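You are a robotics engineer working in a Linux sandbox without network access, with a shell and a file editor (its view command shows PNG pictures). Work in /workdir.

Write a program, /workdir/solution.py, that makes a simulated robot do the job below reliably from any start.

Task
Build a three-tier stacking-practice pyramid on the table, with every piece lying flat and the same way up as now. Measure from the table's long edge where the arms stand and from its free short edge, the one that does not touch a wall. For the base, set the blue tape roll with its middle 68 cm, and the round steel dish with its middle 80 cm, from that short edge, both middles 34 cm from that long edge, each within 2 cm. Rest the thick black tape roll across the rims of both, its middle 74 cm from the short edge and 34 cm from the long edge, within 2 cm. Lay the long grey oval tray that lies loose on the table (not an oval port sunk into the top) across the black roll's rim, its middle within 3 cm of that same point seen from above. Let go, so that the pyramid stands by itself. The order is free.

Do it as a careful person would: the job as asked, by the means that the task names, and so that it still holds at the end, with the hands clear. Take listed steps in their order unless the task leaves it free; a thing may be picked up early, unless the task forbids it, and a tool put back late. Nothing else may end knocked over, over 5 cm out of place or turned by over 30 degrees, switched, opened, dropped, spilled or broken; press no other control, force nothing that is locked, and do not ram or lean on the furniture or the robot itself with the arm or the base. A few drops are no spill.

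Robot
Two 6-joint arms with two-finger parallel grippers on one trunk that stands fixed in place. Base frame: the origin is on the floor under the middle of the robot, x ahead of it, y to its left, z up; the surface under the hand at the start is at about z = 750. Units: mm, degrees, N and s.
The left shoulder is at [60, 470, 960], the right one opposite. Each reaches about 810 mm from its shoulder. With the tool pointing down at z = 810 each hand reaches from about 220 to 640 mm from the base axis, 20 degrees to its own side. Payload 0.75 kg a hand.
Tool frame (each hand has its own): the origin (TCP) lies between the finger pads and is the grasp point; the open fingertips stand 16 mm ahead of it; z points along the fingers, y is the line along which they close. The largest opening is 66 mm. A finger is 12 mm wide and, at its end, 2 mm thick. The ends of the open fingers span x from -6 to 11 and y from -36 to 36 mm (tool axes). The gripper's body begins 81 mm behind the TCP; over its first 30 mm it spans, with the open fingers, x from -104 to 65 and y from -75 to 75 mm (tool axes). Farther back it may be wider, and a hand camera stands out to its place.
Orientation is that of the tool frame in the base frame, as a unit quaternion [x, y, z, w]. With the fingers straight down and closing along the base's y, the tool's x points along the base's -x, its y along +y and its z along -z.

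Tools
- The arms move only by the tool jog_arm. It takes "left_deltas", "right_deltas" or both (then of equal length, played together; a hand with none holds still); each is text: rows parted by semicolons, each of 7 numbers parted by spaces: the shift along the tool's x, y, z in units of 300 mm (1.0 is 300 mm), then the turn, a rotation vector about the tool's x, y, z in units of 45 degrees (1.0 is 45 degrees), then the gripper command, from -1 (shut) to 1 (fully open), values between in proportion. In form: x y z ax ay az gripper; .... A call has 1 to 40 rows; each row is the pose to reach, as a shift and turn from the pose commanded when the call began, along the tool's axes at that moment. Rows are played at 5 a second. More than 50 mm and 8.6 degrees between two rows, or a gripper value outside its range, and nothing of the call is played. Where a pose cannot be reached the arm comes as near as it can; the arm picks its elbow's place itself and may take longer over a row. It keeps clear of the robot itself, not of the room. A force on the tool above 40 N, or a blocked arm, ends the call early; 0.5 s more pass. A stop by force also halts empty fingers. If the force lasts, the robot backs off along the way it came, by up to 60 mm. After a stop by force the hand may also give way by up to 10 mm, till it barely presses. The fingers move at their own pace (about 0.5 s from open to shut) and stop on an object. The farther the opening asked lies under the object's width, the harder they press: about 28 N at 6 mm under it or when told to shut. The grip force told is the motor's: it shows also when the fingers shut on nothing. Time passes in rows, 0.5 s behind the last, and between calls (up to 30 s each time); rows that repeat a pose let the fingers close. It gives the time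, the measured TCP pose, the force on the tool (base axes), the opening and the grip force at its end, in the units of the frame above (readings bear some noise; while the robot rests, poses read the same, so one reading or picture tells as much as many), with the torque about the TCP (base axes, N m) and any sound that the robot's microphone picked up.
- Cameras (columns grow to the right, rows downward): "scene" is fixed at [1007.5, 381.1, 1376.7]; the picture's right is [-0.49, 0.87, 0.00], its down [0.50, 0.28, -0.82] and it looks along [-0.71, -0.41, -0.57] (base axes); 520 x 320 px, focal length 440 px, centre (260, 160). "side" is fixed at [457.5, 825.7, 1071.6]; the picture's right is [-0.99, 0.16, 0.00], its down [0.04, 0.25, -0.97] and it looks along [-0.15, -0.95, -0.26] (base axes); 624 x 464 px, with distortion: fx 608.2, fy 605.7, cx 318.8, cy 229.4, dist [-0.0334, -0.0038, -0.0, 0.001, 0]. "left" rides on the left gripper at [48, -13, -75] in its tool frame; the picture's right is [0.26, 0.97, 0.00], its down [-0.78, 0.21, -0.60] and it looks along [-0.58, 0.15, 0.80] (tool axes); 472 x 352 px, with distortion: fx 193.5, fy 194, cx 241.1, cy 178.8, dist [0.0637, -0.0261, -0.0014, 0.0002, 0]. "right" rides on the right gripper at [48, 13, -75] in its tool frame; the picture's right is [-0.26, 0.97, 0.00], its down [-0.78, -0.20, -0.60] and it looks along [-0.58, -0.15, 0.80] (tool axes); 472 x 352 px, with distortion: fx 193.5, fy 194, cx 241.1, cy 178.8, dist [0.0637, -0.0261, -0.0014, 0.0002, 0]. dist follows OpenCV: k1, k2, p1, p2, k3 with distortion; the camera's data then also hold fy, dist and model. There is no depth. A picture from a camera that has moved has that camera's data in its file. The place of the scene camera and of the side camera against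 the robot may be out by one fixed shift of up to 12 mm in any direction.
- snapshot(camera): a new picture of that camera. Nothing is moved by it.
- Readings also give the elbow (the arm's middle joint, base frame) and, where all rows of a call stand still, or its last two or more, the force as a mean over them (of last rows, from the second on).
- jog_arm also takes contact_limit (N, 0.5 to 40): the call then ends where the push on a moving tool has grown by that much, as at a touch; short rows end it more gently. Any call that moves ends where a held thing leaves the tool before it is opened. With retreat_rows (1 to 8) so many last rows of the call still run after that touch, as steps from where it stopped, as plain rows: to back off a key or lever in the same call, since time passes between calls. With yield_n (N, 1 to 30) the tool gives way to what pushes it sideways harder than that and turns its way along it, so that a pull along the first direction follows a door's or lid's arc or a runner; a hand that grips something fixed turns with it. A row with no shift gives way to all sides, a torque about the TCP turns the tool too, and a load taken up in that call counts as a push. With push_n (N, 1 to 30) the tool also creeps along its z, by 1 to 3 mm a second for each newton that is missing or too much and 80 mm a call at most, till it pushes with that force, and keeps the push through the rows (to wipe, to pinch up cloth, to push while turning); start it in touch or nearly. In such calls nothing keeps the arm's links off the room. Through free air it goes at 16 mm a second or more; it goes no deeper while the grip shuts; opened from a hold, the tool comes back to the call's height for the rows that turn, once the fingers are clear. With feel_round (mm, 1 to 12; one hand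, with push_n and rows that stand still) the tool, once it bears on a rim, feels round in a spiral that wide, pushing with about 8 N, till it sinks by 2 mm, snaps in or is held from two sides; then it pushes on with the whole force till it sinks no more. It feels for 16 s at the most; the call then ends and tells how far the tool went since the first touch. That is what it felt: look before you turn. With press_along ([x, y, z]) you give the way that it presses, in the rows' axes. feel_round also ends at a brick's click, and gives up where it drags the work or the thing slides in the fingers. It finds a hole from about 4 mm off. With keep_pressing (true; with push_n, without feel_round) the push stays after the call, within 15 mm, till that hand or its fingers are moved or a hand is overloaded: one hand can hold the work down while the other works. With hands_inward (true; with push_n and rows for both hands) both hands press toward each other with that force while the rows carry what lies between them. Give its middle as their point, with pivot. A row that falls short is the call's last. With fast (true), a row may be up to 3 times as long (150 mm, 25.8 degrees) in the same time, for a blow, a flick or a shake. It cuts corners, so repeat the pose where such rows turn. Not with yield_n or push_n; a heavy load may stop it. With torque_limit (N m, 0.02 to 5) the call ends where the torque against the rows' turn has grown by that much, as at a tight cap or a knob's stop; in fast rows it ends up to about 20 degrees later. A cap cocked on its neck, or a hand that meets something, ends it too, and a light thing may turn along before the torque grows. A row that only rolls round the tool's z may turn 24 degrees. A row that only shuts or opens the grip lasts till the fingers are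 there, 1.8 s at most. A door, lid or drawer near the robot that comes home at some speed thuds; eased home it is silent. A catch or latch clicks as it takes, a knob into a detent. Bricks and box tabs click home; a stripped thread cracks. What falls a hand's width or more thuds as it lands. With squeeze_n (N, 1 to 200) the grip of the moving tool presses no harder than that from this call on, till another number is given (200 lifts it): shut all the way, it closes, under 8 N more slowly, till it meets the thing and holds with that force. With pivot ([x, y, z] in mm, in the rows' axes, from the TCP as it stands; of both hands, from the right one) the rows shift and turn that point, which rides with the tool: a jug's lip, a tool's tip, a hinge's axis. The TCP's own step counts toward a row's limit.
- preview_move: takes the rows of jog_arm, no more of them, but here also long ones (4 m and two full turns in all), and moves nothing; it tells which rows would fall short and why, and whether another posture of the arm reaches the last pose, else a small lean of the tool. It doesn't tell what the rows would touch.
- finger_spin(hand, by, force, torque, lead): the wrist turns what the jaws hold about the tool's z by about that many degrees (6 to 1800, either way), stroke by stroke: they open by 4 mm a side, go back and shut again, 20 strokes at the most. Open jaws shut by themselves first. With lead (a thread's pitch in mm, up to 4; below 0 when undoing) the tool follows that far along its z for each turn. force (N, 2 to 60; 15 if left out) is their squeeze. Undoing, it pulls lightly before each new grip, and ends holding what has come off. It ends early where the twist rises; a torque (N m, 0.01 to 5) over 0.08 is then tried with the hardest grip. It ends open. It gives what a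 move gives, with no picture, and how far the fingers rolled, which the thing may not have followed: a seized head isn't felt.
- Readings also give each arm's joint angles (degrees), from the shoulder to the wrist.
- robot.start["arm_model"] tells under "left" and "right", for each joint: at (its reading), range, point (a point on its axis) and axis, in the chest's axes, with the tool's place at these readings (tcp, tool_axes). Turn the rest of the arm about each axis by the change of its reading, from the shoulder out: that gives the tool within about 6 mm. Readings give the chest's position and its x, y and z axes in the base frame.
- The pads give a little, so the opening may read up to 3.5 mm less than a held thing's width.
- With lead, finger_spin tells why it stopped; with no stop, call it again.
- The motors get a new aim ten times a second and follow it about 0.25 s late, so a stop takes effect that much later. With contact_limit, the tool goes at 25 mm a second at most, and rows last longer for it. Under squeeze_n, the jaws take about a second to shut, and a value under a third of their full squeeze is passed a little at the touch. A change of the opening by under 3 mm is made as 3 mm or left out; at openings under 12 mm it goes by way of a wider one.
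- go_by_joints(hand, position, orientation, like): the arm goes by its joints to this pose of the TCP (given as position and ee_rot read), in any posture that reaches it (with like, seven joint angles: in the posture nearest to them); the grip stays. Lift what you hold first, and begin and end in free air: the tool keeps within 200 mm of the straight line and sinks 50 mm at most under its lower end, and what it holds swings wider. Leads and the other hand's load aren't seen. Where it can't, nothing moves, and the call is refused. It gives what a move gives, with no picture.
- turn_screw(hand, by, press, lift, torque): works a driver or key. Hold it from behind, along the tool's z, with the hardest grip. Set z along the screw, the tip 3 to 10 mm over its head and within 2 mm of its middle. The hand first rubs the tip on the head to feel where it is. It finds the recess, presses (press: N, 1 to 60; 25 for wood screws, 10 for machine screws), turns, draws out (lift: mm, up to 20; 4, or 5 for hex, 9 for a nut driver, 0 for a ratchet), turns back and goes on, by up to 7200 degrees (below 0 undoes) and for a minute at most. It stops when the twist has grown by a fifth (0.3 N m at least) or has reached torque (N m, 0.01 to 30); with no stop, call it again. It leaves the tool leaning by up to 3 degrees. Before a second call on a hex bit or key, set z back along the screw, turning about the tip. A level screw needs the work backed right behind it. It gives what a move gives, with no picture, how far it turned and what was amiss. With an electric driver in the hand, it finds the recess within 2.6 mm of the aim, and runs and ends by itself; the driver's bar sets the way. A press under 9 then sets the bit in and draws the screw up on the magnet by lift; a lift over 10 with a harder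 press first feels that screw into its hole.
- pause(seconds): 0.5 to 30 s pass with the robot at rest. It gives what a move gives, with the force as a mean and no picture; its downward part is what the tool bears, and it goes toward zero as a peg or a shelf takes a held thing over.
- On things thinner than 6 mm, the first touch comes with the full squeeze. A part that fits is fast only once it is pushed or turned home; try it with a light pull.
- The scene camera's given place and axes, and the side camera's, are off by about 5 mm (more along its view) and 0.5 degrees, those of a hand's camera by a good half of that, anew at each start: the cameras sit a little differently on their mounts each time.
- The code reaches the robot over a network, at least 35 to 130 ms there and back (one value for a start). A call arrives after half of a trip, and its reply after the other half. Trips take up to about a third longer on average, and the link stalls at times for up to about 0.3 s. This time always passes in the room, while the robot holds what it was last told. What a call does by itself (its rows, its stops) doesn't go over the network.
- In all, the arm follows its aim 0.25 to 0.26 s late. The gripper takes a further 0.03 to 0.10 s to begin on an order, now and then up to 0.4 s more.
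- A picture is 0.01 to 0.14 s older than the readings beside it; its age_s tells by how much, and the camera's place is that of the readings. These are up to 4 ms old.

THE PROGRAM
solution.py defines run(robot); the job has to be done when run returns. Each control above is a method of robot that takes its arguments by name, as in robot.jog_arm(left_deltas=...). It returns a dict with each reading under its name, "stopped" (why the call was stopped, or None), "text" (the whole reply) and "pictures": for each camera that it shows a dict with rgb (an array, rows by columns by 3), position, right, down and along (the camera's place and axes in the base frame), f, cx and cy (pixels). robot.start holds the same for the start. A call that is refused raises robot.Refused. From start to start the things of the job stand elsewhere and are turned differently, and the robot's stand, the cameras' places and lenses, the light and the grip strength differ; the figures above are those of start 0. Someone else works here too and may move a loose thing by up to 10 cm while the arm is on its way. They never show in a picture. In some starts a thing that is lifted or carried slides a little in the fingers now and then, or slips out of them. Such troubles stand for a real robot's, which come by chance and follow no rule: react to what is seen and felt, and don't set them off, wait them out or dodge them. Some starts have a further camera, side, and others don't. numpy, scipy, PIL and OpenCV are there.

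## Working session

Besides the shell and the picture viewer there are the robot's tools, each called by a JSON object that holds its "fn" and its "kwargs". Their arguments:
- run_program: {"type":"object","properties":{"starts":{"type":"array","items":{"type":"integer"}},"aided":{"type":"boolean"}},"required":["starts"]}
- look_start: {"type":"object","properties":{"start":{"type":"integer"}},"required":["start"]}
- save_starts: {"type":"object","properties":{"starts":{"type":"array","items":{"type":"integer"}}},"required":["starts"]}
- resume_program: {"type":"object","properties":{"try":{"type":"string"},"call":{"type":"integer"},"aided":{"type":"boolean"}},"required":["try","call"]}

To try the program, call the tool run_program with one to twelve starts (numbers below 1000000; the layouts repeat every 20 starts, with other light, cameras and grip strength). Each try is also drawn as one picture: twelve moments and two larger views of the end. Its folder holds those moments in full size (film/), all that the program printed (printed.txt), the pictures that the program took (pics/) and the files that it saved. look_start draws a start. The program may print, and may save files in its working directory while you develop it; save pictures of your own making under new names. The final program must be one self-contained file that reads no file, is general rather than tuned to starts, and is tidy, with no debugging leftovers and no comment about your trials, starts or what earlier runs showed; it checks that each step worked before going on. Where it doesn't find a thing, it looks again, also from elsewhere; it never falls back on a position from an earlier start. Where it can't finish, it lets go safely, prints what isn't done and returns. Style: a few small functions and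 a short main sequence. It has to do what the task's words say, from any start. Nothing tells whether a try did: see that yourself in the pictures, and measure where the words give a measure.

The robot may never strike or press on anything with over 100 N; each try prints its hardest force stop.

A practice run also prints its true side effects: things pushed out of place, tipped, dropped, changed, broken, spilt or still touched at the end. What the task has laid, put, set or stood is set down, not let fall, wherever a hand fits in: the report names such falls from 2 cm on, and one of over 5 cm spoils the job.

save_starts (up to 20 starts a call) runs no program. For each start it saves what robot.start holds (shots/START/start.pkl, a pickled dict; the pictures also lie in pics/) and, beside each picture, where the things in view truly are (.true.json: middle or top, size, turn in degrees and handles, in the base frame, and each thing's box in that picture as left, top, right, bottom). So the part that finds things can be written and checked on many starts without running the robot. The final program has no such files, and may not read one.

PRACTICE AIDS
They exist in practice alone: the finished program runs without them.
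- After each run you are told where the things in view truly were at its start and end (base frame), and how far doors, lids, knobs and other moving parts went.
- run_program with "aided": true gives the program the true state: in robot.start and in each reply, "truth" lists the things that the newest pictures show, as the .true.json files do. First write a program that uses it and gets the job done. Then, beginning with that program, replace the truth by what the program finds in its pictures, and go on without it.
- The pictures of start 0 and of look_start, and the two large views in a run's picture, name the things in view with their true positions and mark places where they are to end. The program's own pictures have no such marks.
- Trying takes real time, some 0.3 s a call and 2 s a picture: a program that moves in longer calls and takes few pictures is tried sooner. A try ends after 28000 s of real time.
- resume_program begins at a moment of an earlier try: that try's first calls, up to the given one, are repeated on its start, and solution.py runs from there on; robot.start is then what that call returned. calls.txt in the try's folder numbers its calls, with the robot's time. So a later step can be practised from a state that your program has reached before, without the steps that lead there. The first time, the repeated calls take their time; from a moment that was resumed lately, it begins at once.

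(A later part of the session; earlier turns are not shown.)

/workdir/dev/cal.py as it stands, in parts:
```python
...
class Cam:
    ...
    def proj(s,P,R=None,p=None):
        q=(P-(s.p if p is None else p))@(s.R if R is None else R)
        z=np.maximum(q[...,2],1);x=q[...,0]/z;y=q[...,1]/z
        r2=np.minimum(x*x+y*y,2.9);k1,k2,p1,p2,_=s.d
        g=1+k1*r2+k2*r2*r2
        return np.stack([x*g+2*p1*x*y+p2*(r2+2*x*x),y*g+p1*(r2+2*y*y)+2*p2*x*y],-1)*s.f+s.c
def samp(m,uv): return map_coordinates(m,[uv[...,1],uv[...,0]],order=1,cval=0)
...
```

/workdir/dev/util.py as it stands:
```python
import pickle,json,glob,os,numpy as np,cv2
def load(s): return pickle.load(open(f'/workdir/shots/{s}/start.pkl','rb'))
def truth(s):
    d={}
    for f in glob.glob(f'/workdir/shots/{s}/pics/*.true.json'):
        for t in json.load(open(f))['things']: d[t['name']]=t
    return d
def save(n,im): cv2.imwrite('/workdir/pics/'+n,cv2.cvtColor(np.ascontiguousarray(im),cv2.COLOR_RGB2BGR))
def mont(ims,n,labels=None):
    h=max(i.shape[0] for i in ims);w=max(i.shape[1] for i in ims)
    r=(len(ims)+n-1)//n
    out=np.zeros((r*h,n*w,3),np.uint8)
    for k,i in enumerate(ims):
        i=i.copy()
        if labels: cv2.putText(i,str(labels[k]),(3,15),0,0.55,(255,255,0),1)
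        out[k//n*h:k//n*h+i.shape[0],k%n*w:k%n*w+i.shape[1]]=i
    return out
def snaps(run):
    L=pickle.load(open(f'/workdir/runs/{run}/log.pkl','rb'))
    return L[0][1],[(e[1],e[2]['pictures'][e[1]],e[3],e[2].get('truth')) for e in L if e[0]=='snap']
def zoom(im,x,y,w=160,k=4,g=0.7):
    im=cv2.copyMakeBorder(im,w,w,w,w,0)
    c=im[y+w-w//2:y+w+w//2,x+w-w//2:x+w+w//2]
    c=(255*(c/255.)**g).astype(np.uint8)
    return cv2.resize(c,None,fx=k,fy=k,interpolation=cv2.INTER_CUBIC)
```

```bash
cd /workdir/dev; cat > cmdchk.py <<'E'
from kin import *
for run in('003_start0','003_start15'):
  L=pickle.load(open(f'/workdir/runs/{run}/log.pkl','rb'));S=L[0][1]
  for mode in('cmd','meas'):
    h='left';last=S
    pc=np.array(S[h+'_position']);Rc=Rot.from_quat([0,1,0,0]);E=[]
    for e in L[1:]:
        if e[0]!='move':continue
        if e[1]==h:
            p0=np.array(last[h+'_position']);R0=Rot.from_quat(last[h+'_ee_rot'])
            d=R0.inv().apply(np.array(e[2])-p0);w=R0.inv()*Rot.from_quat(e[3])
            if mode=='cmd': pc=pc+Rc.apply(d);Rc=Rc*w
            else: pc=pc+R0.apply(d);Rc=R0*w*R0.inv()*Rc
            E.append(np.r_[np.array(e[4][h+'_position'])-pc,(Rot.from_quat(e[4][h+'_ee_rot'])*Rc.inv()).as_rotvec(degrees=True),e[4][h+'_wrist_force']])
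        last=e[4]
    E=np.array(E);print(run,mode,E.mean(0),E.std(0))
    if run=='003_start0' and mode=='cmd':print(E.round(1))
E
python3 cmdchk.py
python3 -c "
from util import *
S=load(0)
p=S['pictures']
save('a.png',np.hstack([cv2.resize((255*(p['side']['rgb']/255.)**.6).astype(np.uint8)[:250,180:],None,fx=2.5,fy=2.5,interpolation=cv2.INTER_CUBIC),cv2.resize((255*(load(6)['pictures']['side']['rgb']/255.)**.6).astype(np.uint8)[:250,300:],None,fx=2.5,fy=2.5,interpolation=cv2.INTER_CUBIC)]))
ims=[]
for h in('left','right'):
    m=np.mean([load(s)['pictures'][h]['rgb'] for s in range(1)],0)
    ims.append(cv2.resize((255*np.clip(m/120.,0,1)**.6).astype(np.uint8),None,fx=2,fy=2,interpolation=cv2.INTER_CUBIC))
save('b.png',np.hstack(ims))
"
```

```text
003_start0 cmd [-0.37  0.01 -2.04  0.28  0.72 -0.03  1.28 -0.65 -1.96] [2.28 1.32 6.84 0.82 0.73 0.32 8.   8.69 6.54]
[[  1.2  -2.2 -10.2   1.6   1.5   0.    1.2   0.   -7.8]
 [  2.4   0.7   2.4   0.2   0.    0.1  -8.6  14.8  -9.9]
 [  1.5   1.9   1.9   0.1   0.1   0.6 -12.7  23.2 -11.4]
 [  0.2   0.1   4.2   0.4   0.1   0.3   3.8  -5.7   6.6]
 [ -2.3   1.2 -17.2   1.9   1.7  -0.6  14.9 -17.5   0.3]
 [ -1.9   1.2 -11.1   1.3   1.2   0.1  11.1 -11.2   0.6]
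 [  1.7   0.4  -8.5   1.5   0.8   0.2   9.1 -13.3  -3.8]
 [  1.8   1.1   6.7   0.2  -0.    0.4   2.6  -2.5   6. ]
 [ -3.    1.8  -7.1   1.4   1.2  -0.3   8.2 -11.4  -4.4]
 [ -5.5  -0.   -7.    0.8   1.5  -0.2  -1.6   0.1  -7.9]
 [ -0.5  -1.3   7.4  -0.3  -0.1  -0.1   1.9  -1.5   5.7]
 [ -3.9  -0.3   3.2  -0.1   0.3  -0.1 -12.1   3.1   1.3]
 [ -2.   -0.3  -9.7   0.5   1.7   0.3  -0.9  -0.3  -8.9]
 [ -0.2  -0.9  -5.2  -0.    1.6  -0.2   0.4  -0.5  -8.3]
 [ -1.5  -0.2   2.   -0.3   0.   -0.5 -11.3   0.9  -8.4]
 [  2.8  -0.1  -1.7  -0.2   1.5  -0.4  12.8  -2.3   5.4]
 [  2.3  -0.8   0.3  -1.    1.2  -0.4  11.3   2.7   4.8]
 [  0.3  -2.    6.2  -0.4  -0.5   0.2   1.1  -0.2   7.2]
 [  1.7  -2.7   4.2  -0.6  -0.1  -0.4   1.8   0.8   6.6]
 [  0.3   0.7  -6.7  -1.    1.2   0.3   0.7   1.5  -8.3]
 [ -3.3   2.1   3.   -0.1   0.2   0.   -6.8   5.6  -6.6]]
003_start0 meas [-1.43 -0.76 -6.89 -0.4   0.2  -0.08  1.28 -0.65 -1.96] [2.46 1.43 6.68 2.71 2.84 0.4  8.   8.69 6.54]
003_start15 cmd [ 0.49  0.1  -1.34  0.3   0.66 -0.18  1.85 -0.89 -1.78] [1.95 1.6  7.32 0.93 0.76 0.34 8.49 9.85 7.8 ]
003_start15 meas [-1.   -0.79 -7.83 -0.79  0.08 -0.38  1.85 -0.89 -1.78] [2.52 1.99 7.34 3.5  3.62 0.47 8.49 9.85 7.8 ]
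```

View /workdir/pics/a.png

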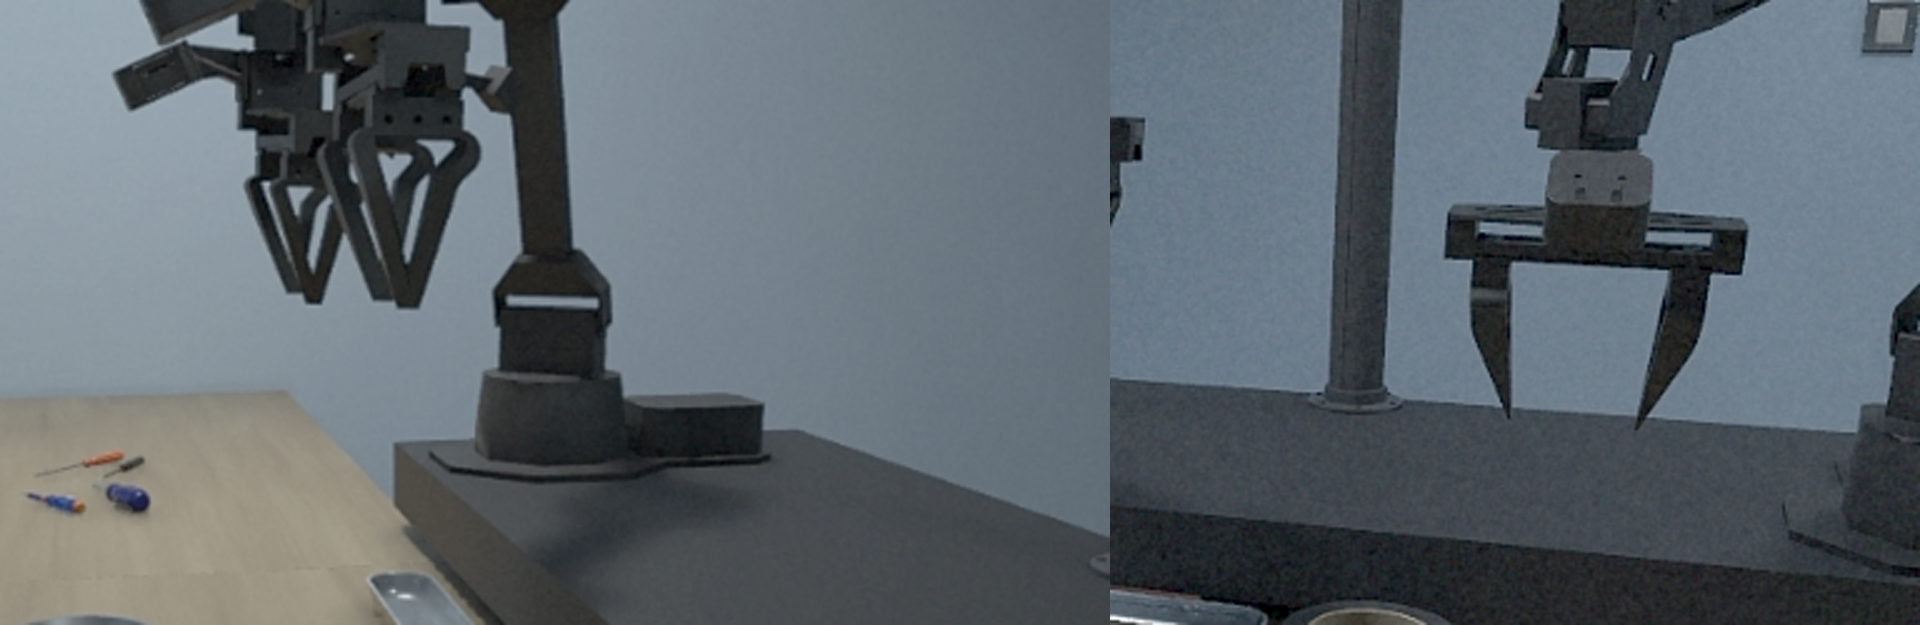

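View /workdir/pics/b.png

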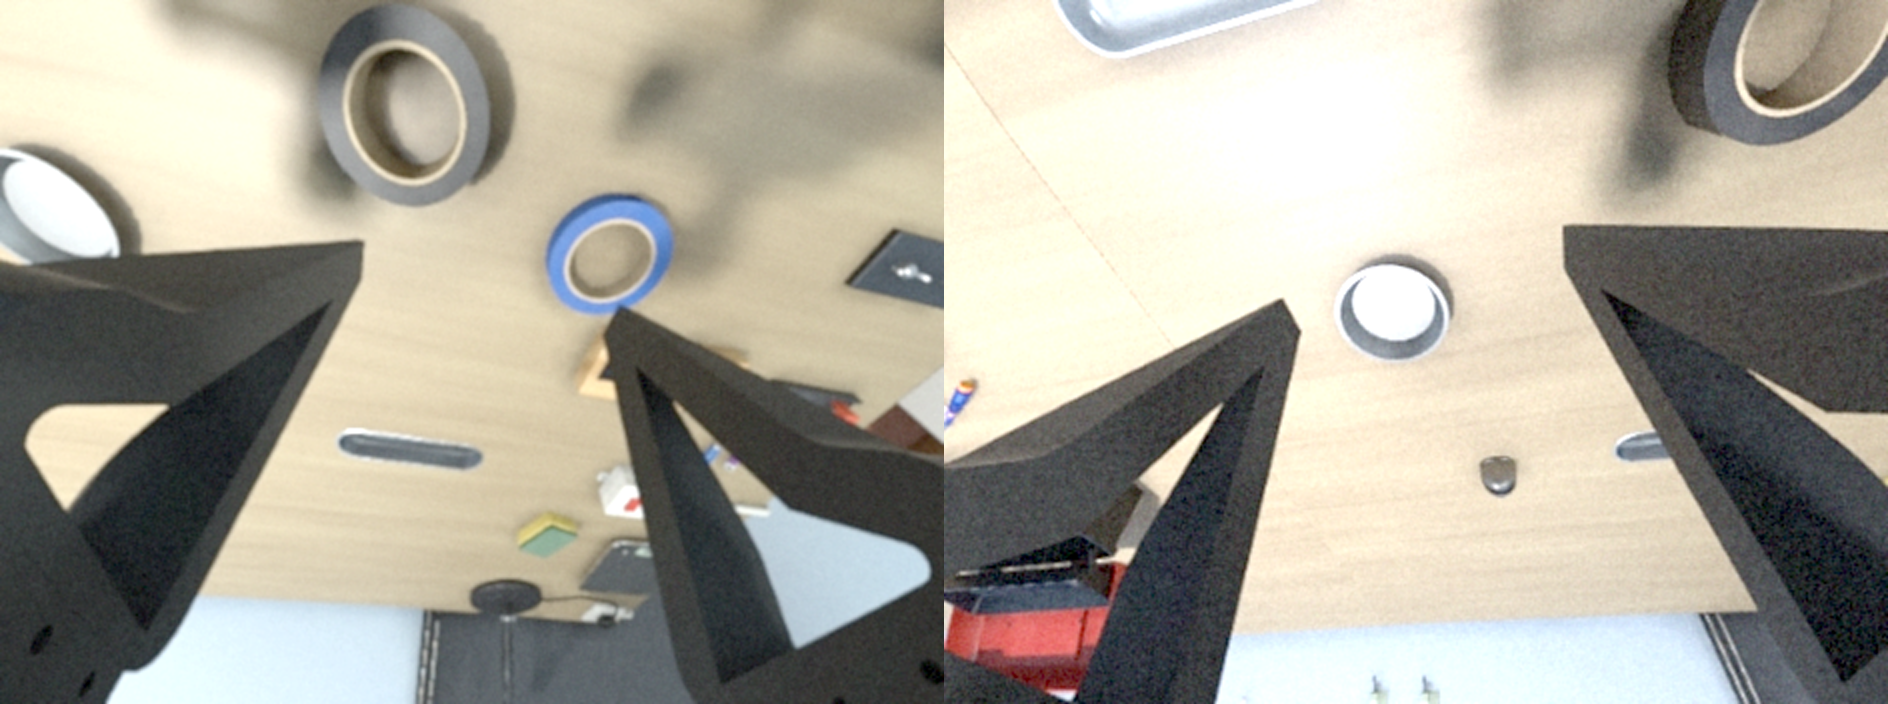

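```bash
cd /workdir/dev; cat > fing.py <<'E'
from kin import *
def toolcam(S,h,p=None):
    c=Cam(p or S['pictures'][h]);Rt=Rot.from_quat(S[h+'_ee_rot']).as_matrix();t=np.array(S[h+'_position'])
    c.R=Rt.T@c.R;c.p=Rt.T@(c.p-t);return c
if __name__=='__main__':
  ims=[]
  for h in('left','right'):
    cs=[toolcam(load(s),h) for s in range(20)]
    print(h,np.mean([c.p for c in cs],0),np.std([c.p for c in cs],0),np.mean([c.R for c in cs],0).T.round(4).tolist())
    for y in(-33,33):
        x,z=np.meshgrid(np.arange(-50,50,.2),np.arange(-90,30,.2))
        P=np.stack([x,0*x+y,z],-1)
        acc=[]
        for c in cs:
            uv=c.proj(P).astype(np.float32);acc.append(cv2.remap(c.rgb,uv[...,0],uv[...,1],1))
        im=np.median(acc,0);im=(255*np.clip(im/110.,0,1)**.7).astype(np.uint8)
        im[::50]=(0,160,0);im[:,::50]=(0,160,0);im[450]=(255,0,0);im[:,250]=(255,0,0)
        ims.append(im)
  save('a.png',np.hstack(ims))
  # plinth
  S,res=pickle.load(open('cal_003_start7.pkl','rb'));ims=[]
  for i,h,p,rd,m,x,sd in res:
    if i in(1,2,13,21,22,33):
        c=Cam(p);c.R=Rot.from_rotvec(x[:3],degrees=True).as_matrix()@c.R;c.p=c.p+x[3:]
        im=cv2.resize((255*np.clip(c.rgb/160.,0,1)**.6).astype(np.uint8),None,fx=1.4,fy=1.4)
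        for (X,Z,col) in((160,833,(255,0,0)),(160,773,(0,255,0)),(250,750,(0,0,255))):
            y=np.arange(-600,600,10.);P=np.stack([0*y+X,y,0*y+Z],1)
            for u,d in zip(c.proj(P),((P-c.p)@c.R)):
                if d[2]>.6*np.hypot(d[0],d[1]):cv2.circle(im,tuple((u*1.4).astype(int)),1,col,-1)
        ims.append(im)
  save('b.png',mont(ims,3))
E
python3 fing.py
```

```text
left [ 48.17 -12.77 -75.04] [0.28 0.4  0.16] [[0.256, 0.9667, -0.0005], [-0.7757, 0.2052, -0.5968], [-0.5768, 0.1532, 0.8024]]
right [ 48.25  12.96 -74.02] [0.66 0.75 0.17] [[-0.2563, 0.9666, 0.0002], [-0.7755, -0.2055, -0.597], [-0.577, -0.1532, 0.8022]]
```

View /workdir/pics/a.png

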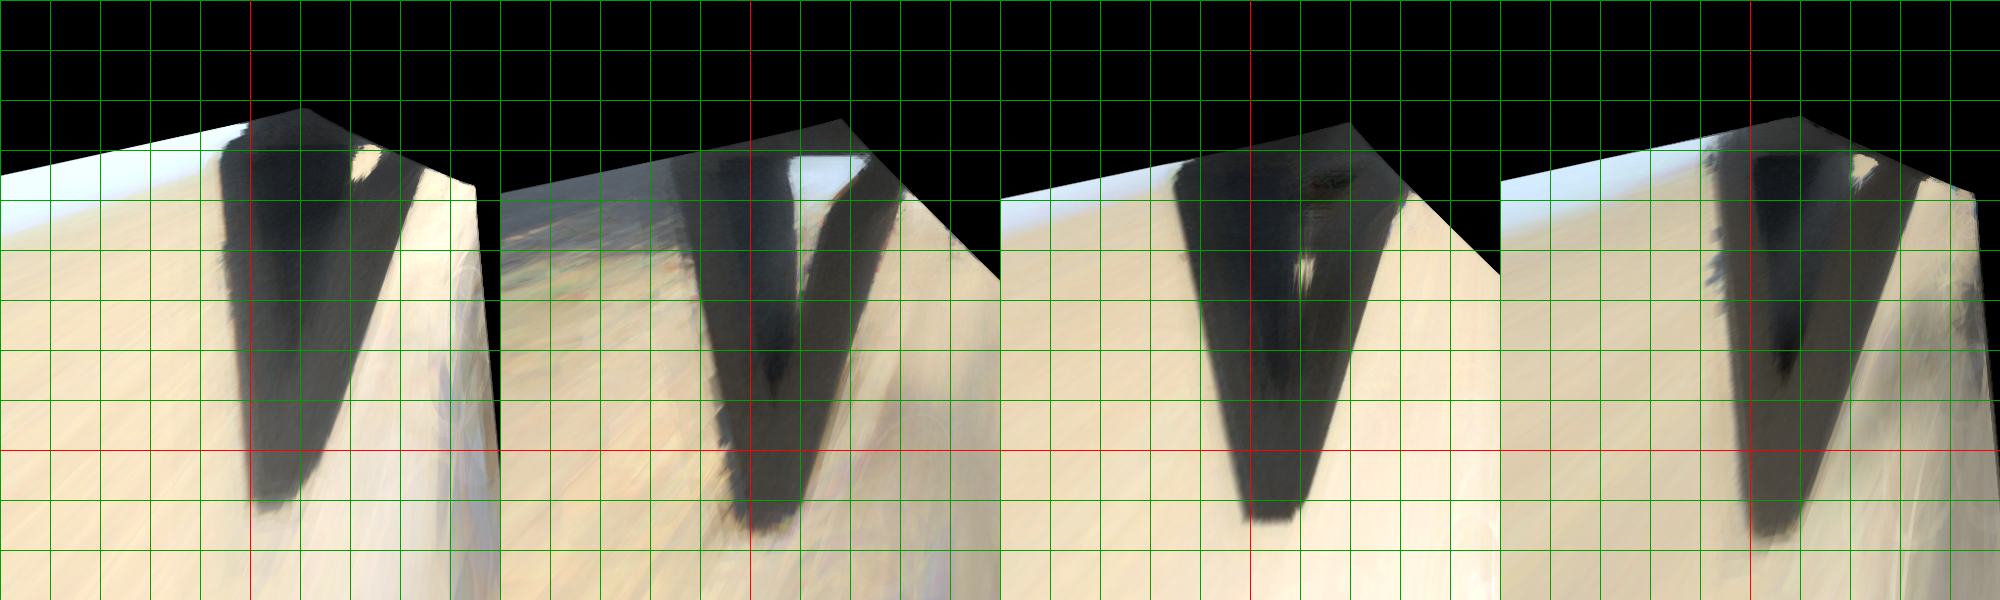

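View /workdir/pics/b.png

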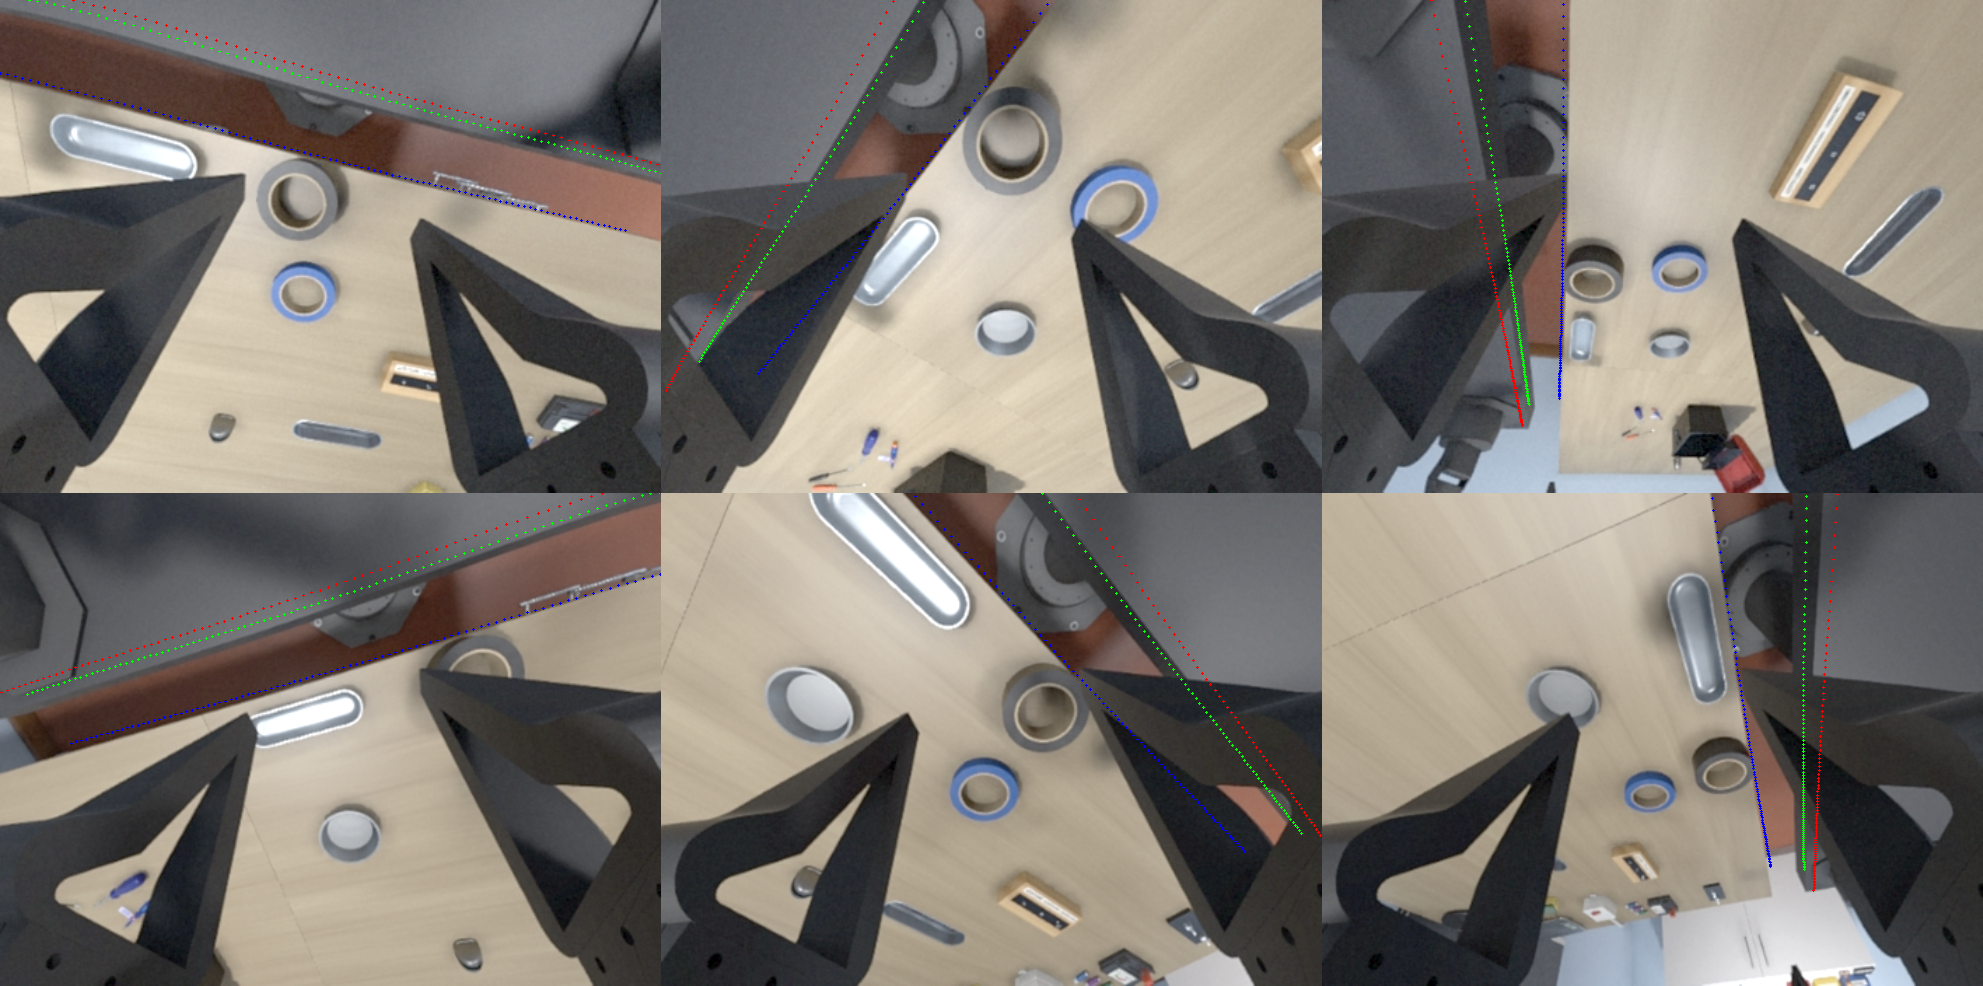

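```bash
cd /workdir/dev; python3 -c "
from util import *
ims=[]
for s,n in((18,'left cable port cover'),(5,'left cable port cover'),(3,'left cable port cover'),(14,'left cable port cover'),(18,'steel parts dish'),(5,'steel parts dish'),(3,'steel parts dish'),(15,'left cable port cover')):
    t=[t for t in json.load(open(f'/workdir/shots/{s}/pics/000_side.true.json'))['things'] if t['name']==n][0]
    b=t['box'];ims.append(zoom(load(s)['pictures']['side']['rgb'],(b[0]+b[2])//2,(b[1]+b[3])//2,w=128,k=3.7,g=.5))
save('a.png',mont(ims,4))
"
```

```text
(no output)
```

View /workdir/pics/a.png

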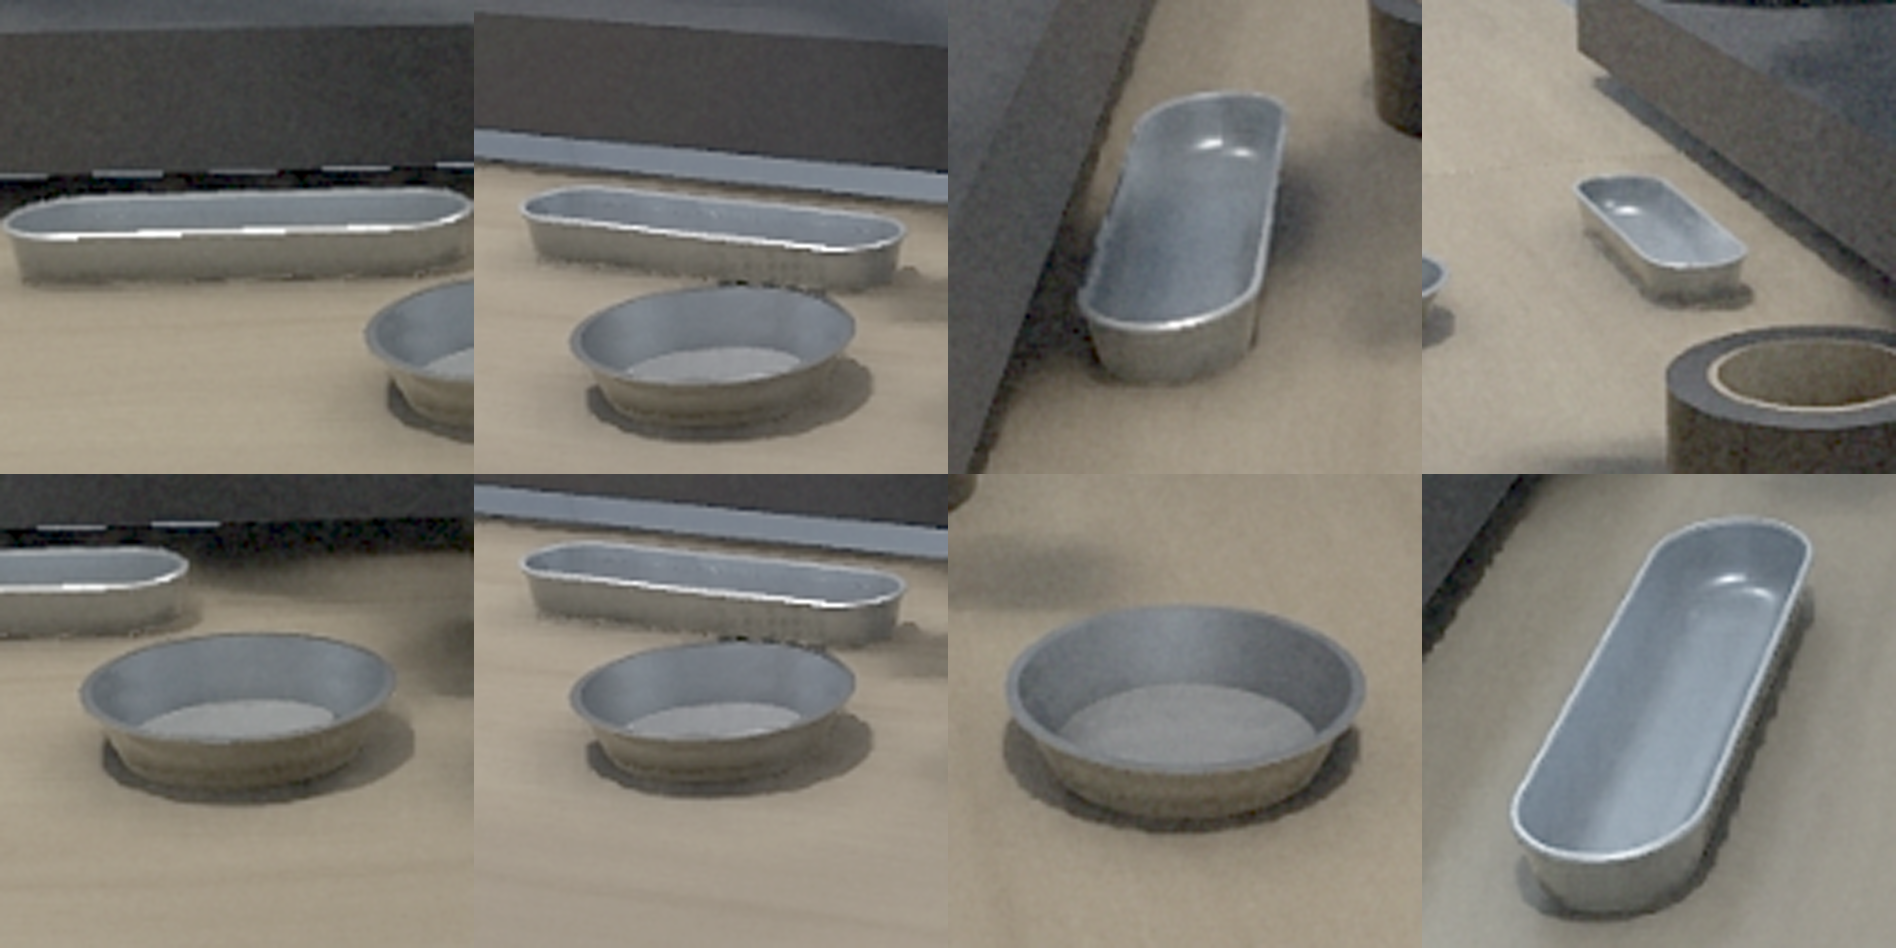

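```bash
cd /workdir/dev; cat > fing2.py <<'E'
from fing import *
# edges: A (x- side), B (x+ side), tip
def model(g,side):
    xa0,ya0,xa1,ya1,xb0,yb0,xb1,yb1=g
    t=np.linspace(.04,1,14)[:,None]
    A0=np.array([xa0,33+ya0,16]);A1=np.array([xa1,33+ya1,-35]);B0=np.array([xb0,33+yb0,16]);B1=np.array([xb1,33+yb1,-25])
    u=np.linspace(.2,.8,6)[:,None];C1=np.array([xb0,33+ya0,16])
    P=np.vstack([A0+(A1-A0)*t,B0+(B1-B0)*t,A0+(C1-A0)*u]);T=np.vstack([np.tile(A1-A0,(14,1)),np.tile(B1-B0,(14,1)),np.tile(C1-A0,(6,1))])
    N=np.vstack([np.tile([-1.,0,0],(14,1)),np.tile([1.,0,0],(14,1)),np.tile([0,0,1.],(6,1))])
    m=[1,side,1];return P*m,T*m/50,N*m
cs=[(h,toolcam(load(s),h)) for s in range(20) for h in('left','right')]
g=np.array([-1.5,0,-10,0,10,2,24,16.]);sh=np.zeros((40,3))
def allm(g):
    a,b=model(g,1),model(g,-1);return [np.vstack([x,y]) for x,y in zip(a,b)]
for rad in(25,20,12,8,5,3,3):
    P,T,N=allm(g);M=[]
    for (h,c),d in zip(cs,sh):
        uv=c.proj(P-d);t=c.proj(P-d+T)-uv;n=np.stack([t[:,1],-t[:,0]],1);n/=np.linalg.norm(n,axis=1)[:,None];n*=np.sign(((c.proj(P-d+N)-uv)*n).sum(1))[:,None]
        s=np.arange(-rad,rad+.01,.25);q=uv[:,None]+s[None,:,None]*n[:,None];gray=np.exp(c.lum)
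        r=samp(gray,q+n[:,None])-samp(gray,q-n[:,None]);r=r*(samp(gray,q-4*n[:,None])<55);k=r.argmax(1)
        M.append((q[np.arange(len(k)),k],n,r.max(1)>8))
    def f(v):
        P=allm(v[:8])[0];D=v[8:].reshape(-1,3)
        return np.concatenate([((c.proj(P-d)-q)*n).sum(1)*ok for (h,c),d,(q,n,ok) in zip(cs,D,M)]+[D.ravel()/3*.5,[v[1]*.5]])
    r=least_squares(f,np.r_[g,sh.ravel()],loss='soft_l1',f_scale=.7,max_nfev=15);g=r.x[:8];sh=r.x[8:].reshape(-1,3)
    print(rad,g,np.median(abs(r.fun)),sh[::2].mean(0),sh[1::2].mean(0),sh.std(0))
for s in(0,7,15):print(s,sh[2*s],sh[2*s+1])
P=allm(g)[0];ims=[]
for (h,c),d in list(zip(cs,sh))[:6]:
    im=cv2.resize((255*np.clip(c.rgb/160.,0,1)**.6).astype(np.uint8),None,fx=1.4,fy=1.4)
    for u in c.proj(P-d):cv2.circle(im,tuple(((u+.5)*1.4).astype(int)),1,(255,0,0),-1)
    ims.append(im)
save('a.png',mont(ims,3))
E
python3 fing2.py
```

```text
25 [ -0.81  -0.02 -17.21   3.94   8.64   4.82  17.69  19.02] 0.3269384652090821 [0.29 0.36 0.63] [ 0.37  0.33 -0.44] [2.63 1.64 2.3 ]
20 [ -0.97  -0.11 -18.86   4.68   8.65   2.41  17.11  19.34] 0.23929253674207518 [0.06 0.4  1.08] [ 0.07  0.33 -0.45] [2.58 1.69 2.76]
12 [ -1.    -0.1  -19.     4.77   8.62   2.4   17.06  19.46] 0.24257732904847887 [0.06 0.39 1.07] [ 0.06  0.34 -0.47] [2.59 1.69 2.78]
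8 [ -1.01  -0.09 -19.05   4.79   8.62   2.42  16.98  19.69] 0.24772189235000242 [0.06 0.38 1.11] [ 0.07  0.35 -0.49] [2.59 1.69 2.81]
5 [ -1.    -0.09 -19.06   4.8    8.58   2.51  16.98  19.71] 0.24509584346769359 [0.06 0.39 1.12] [ 0.06  0.35 -0.48] [2.59 1.7  2.81]
3 [ -1.02  -0.08 -19.15   4.85   8.53   2.66  16.99  19.69] 0.24512380551680793 [0.06 0.38 1.12] [ 0.07  0.36 -0.51] [2.59 1.7  2.81]
3 [ -1.04  -0.07 -19.13   4.84   8.55   2.55  16.97  19.74] 0.24698103087994974 [0.06 0.38 1.12] [ 0.07  0.36 -0.51] [2.59 1.7  2.8 ]
0 [-0.11 -1.35  0.44] [-4.65  0.12  5.81]
7 [ 3.32  1.52 -0.86] [ 3.16  0.91 -2.26]
15 [ 3.55  3.61 -0.85] [-2.25  2.13  0.69]
```

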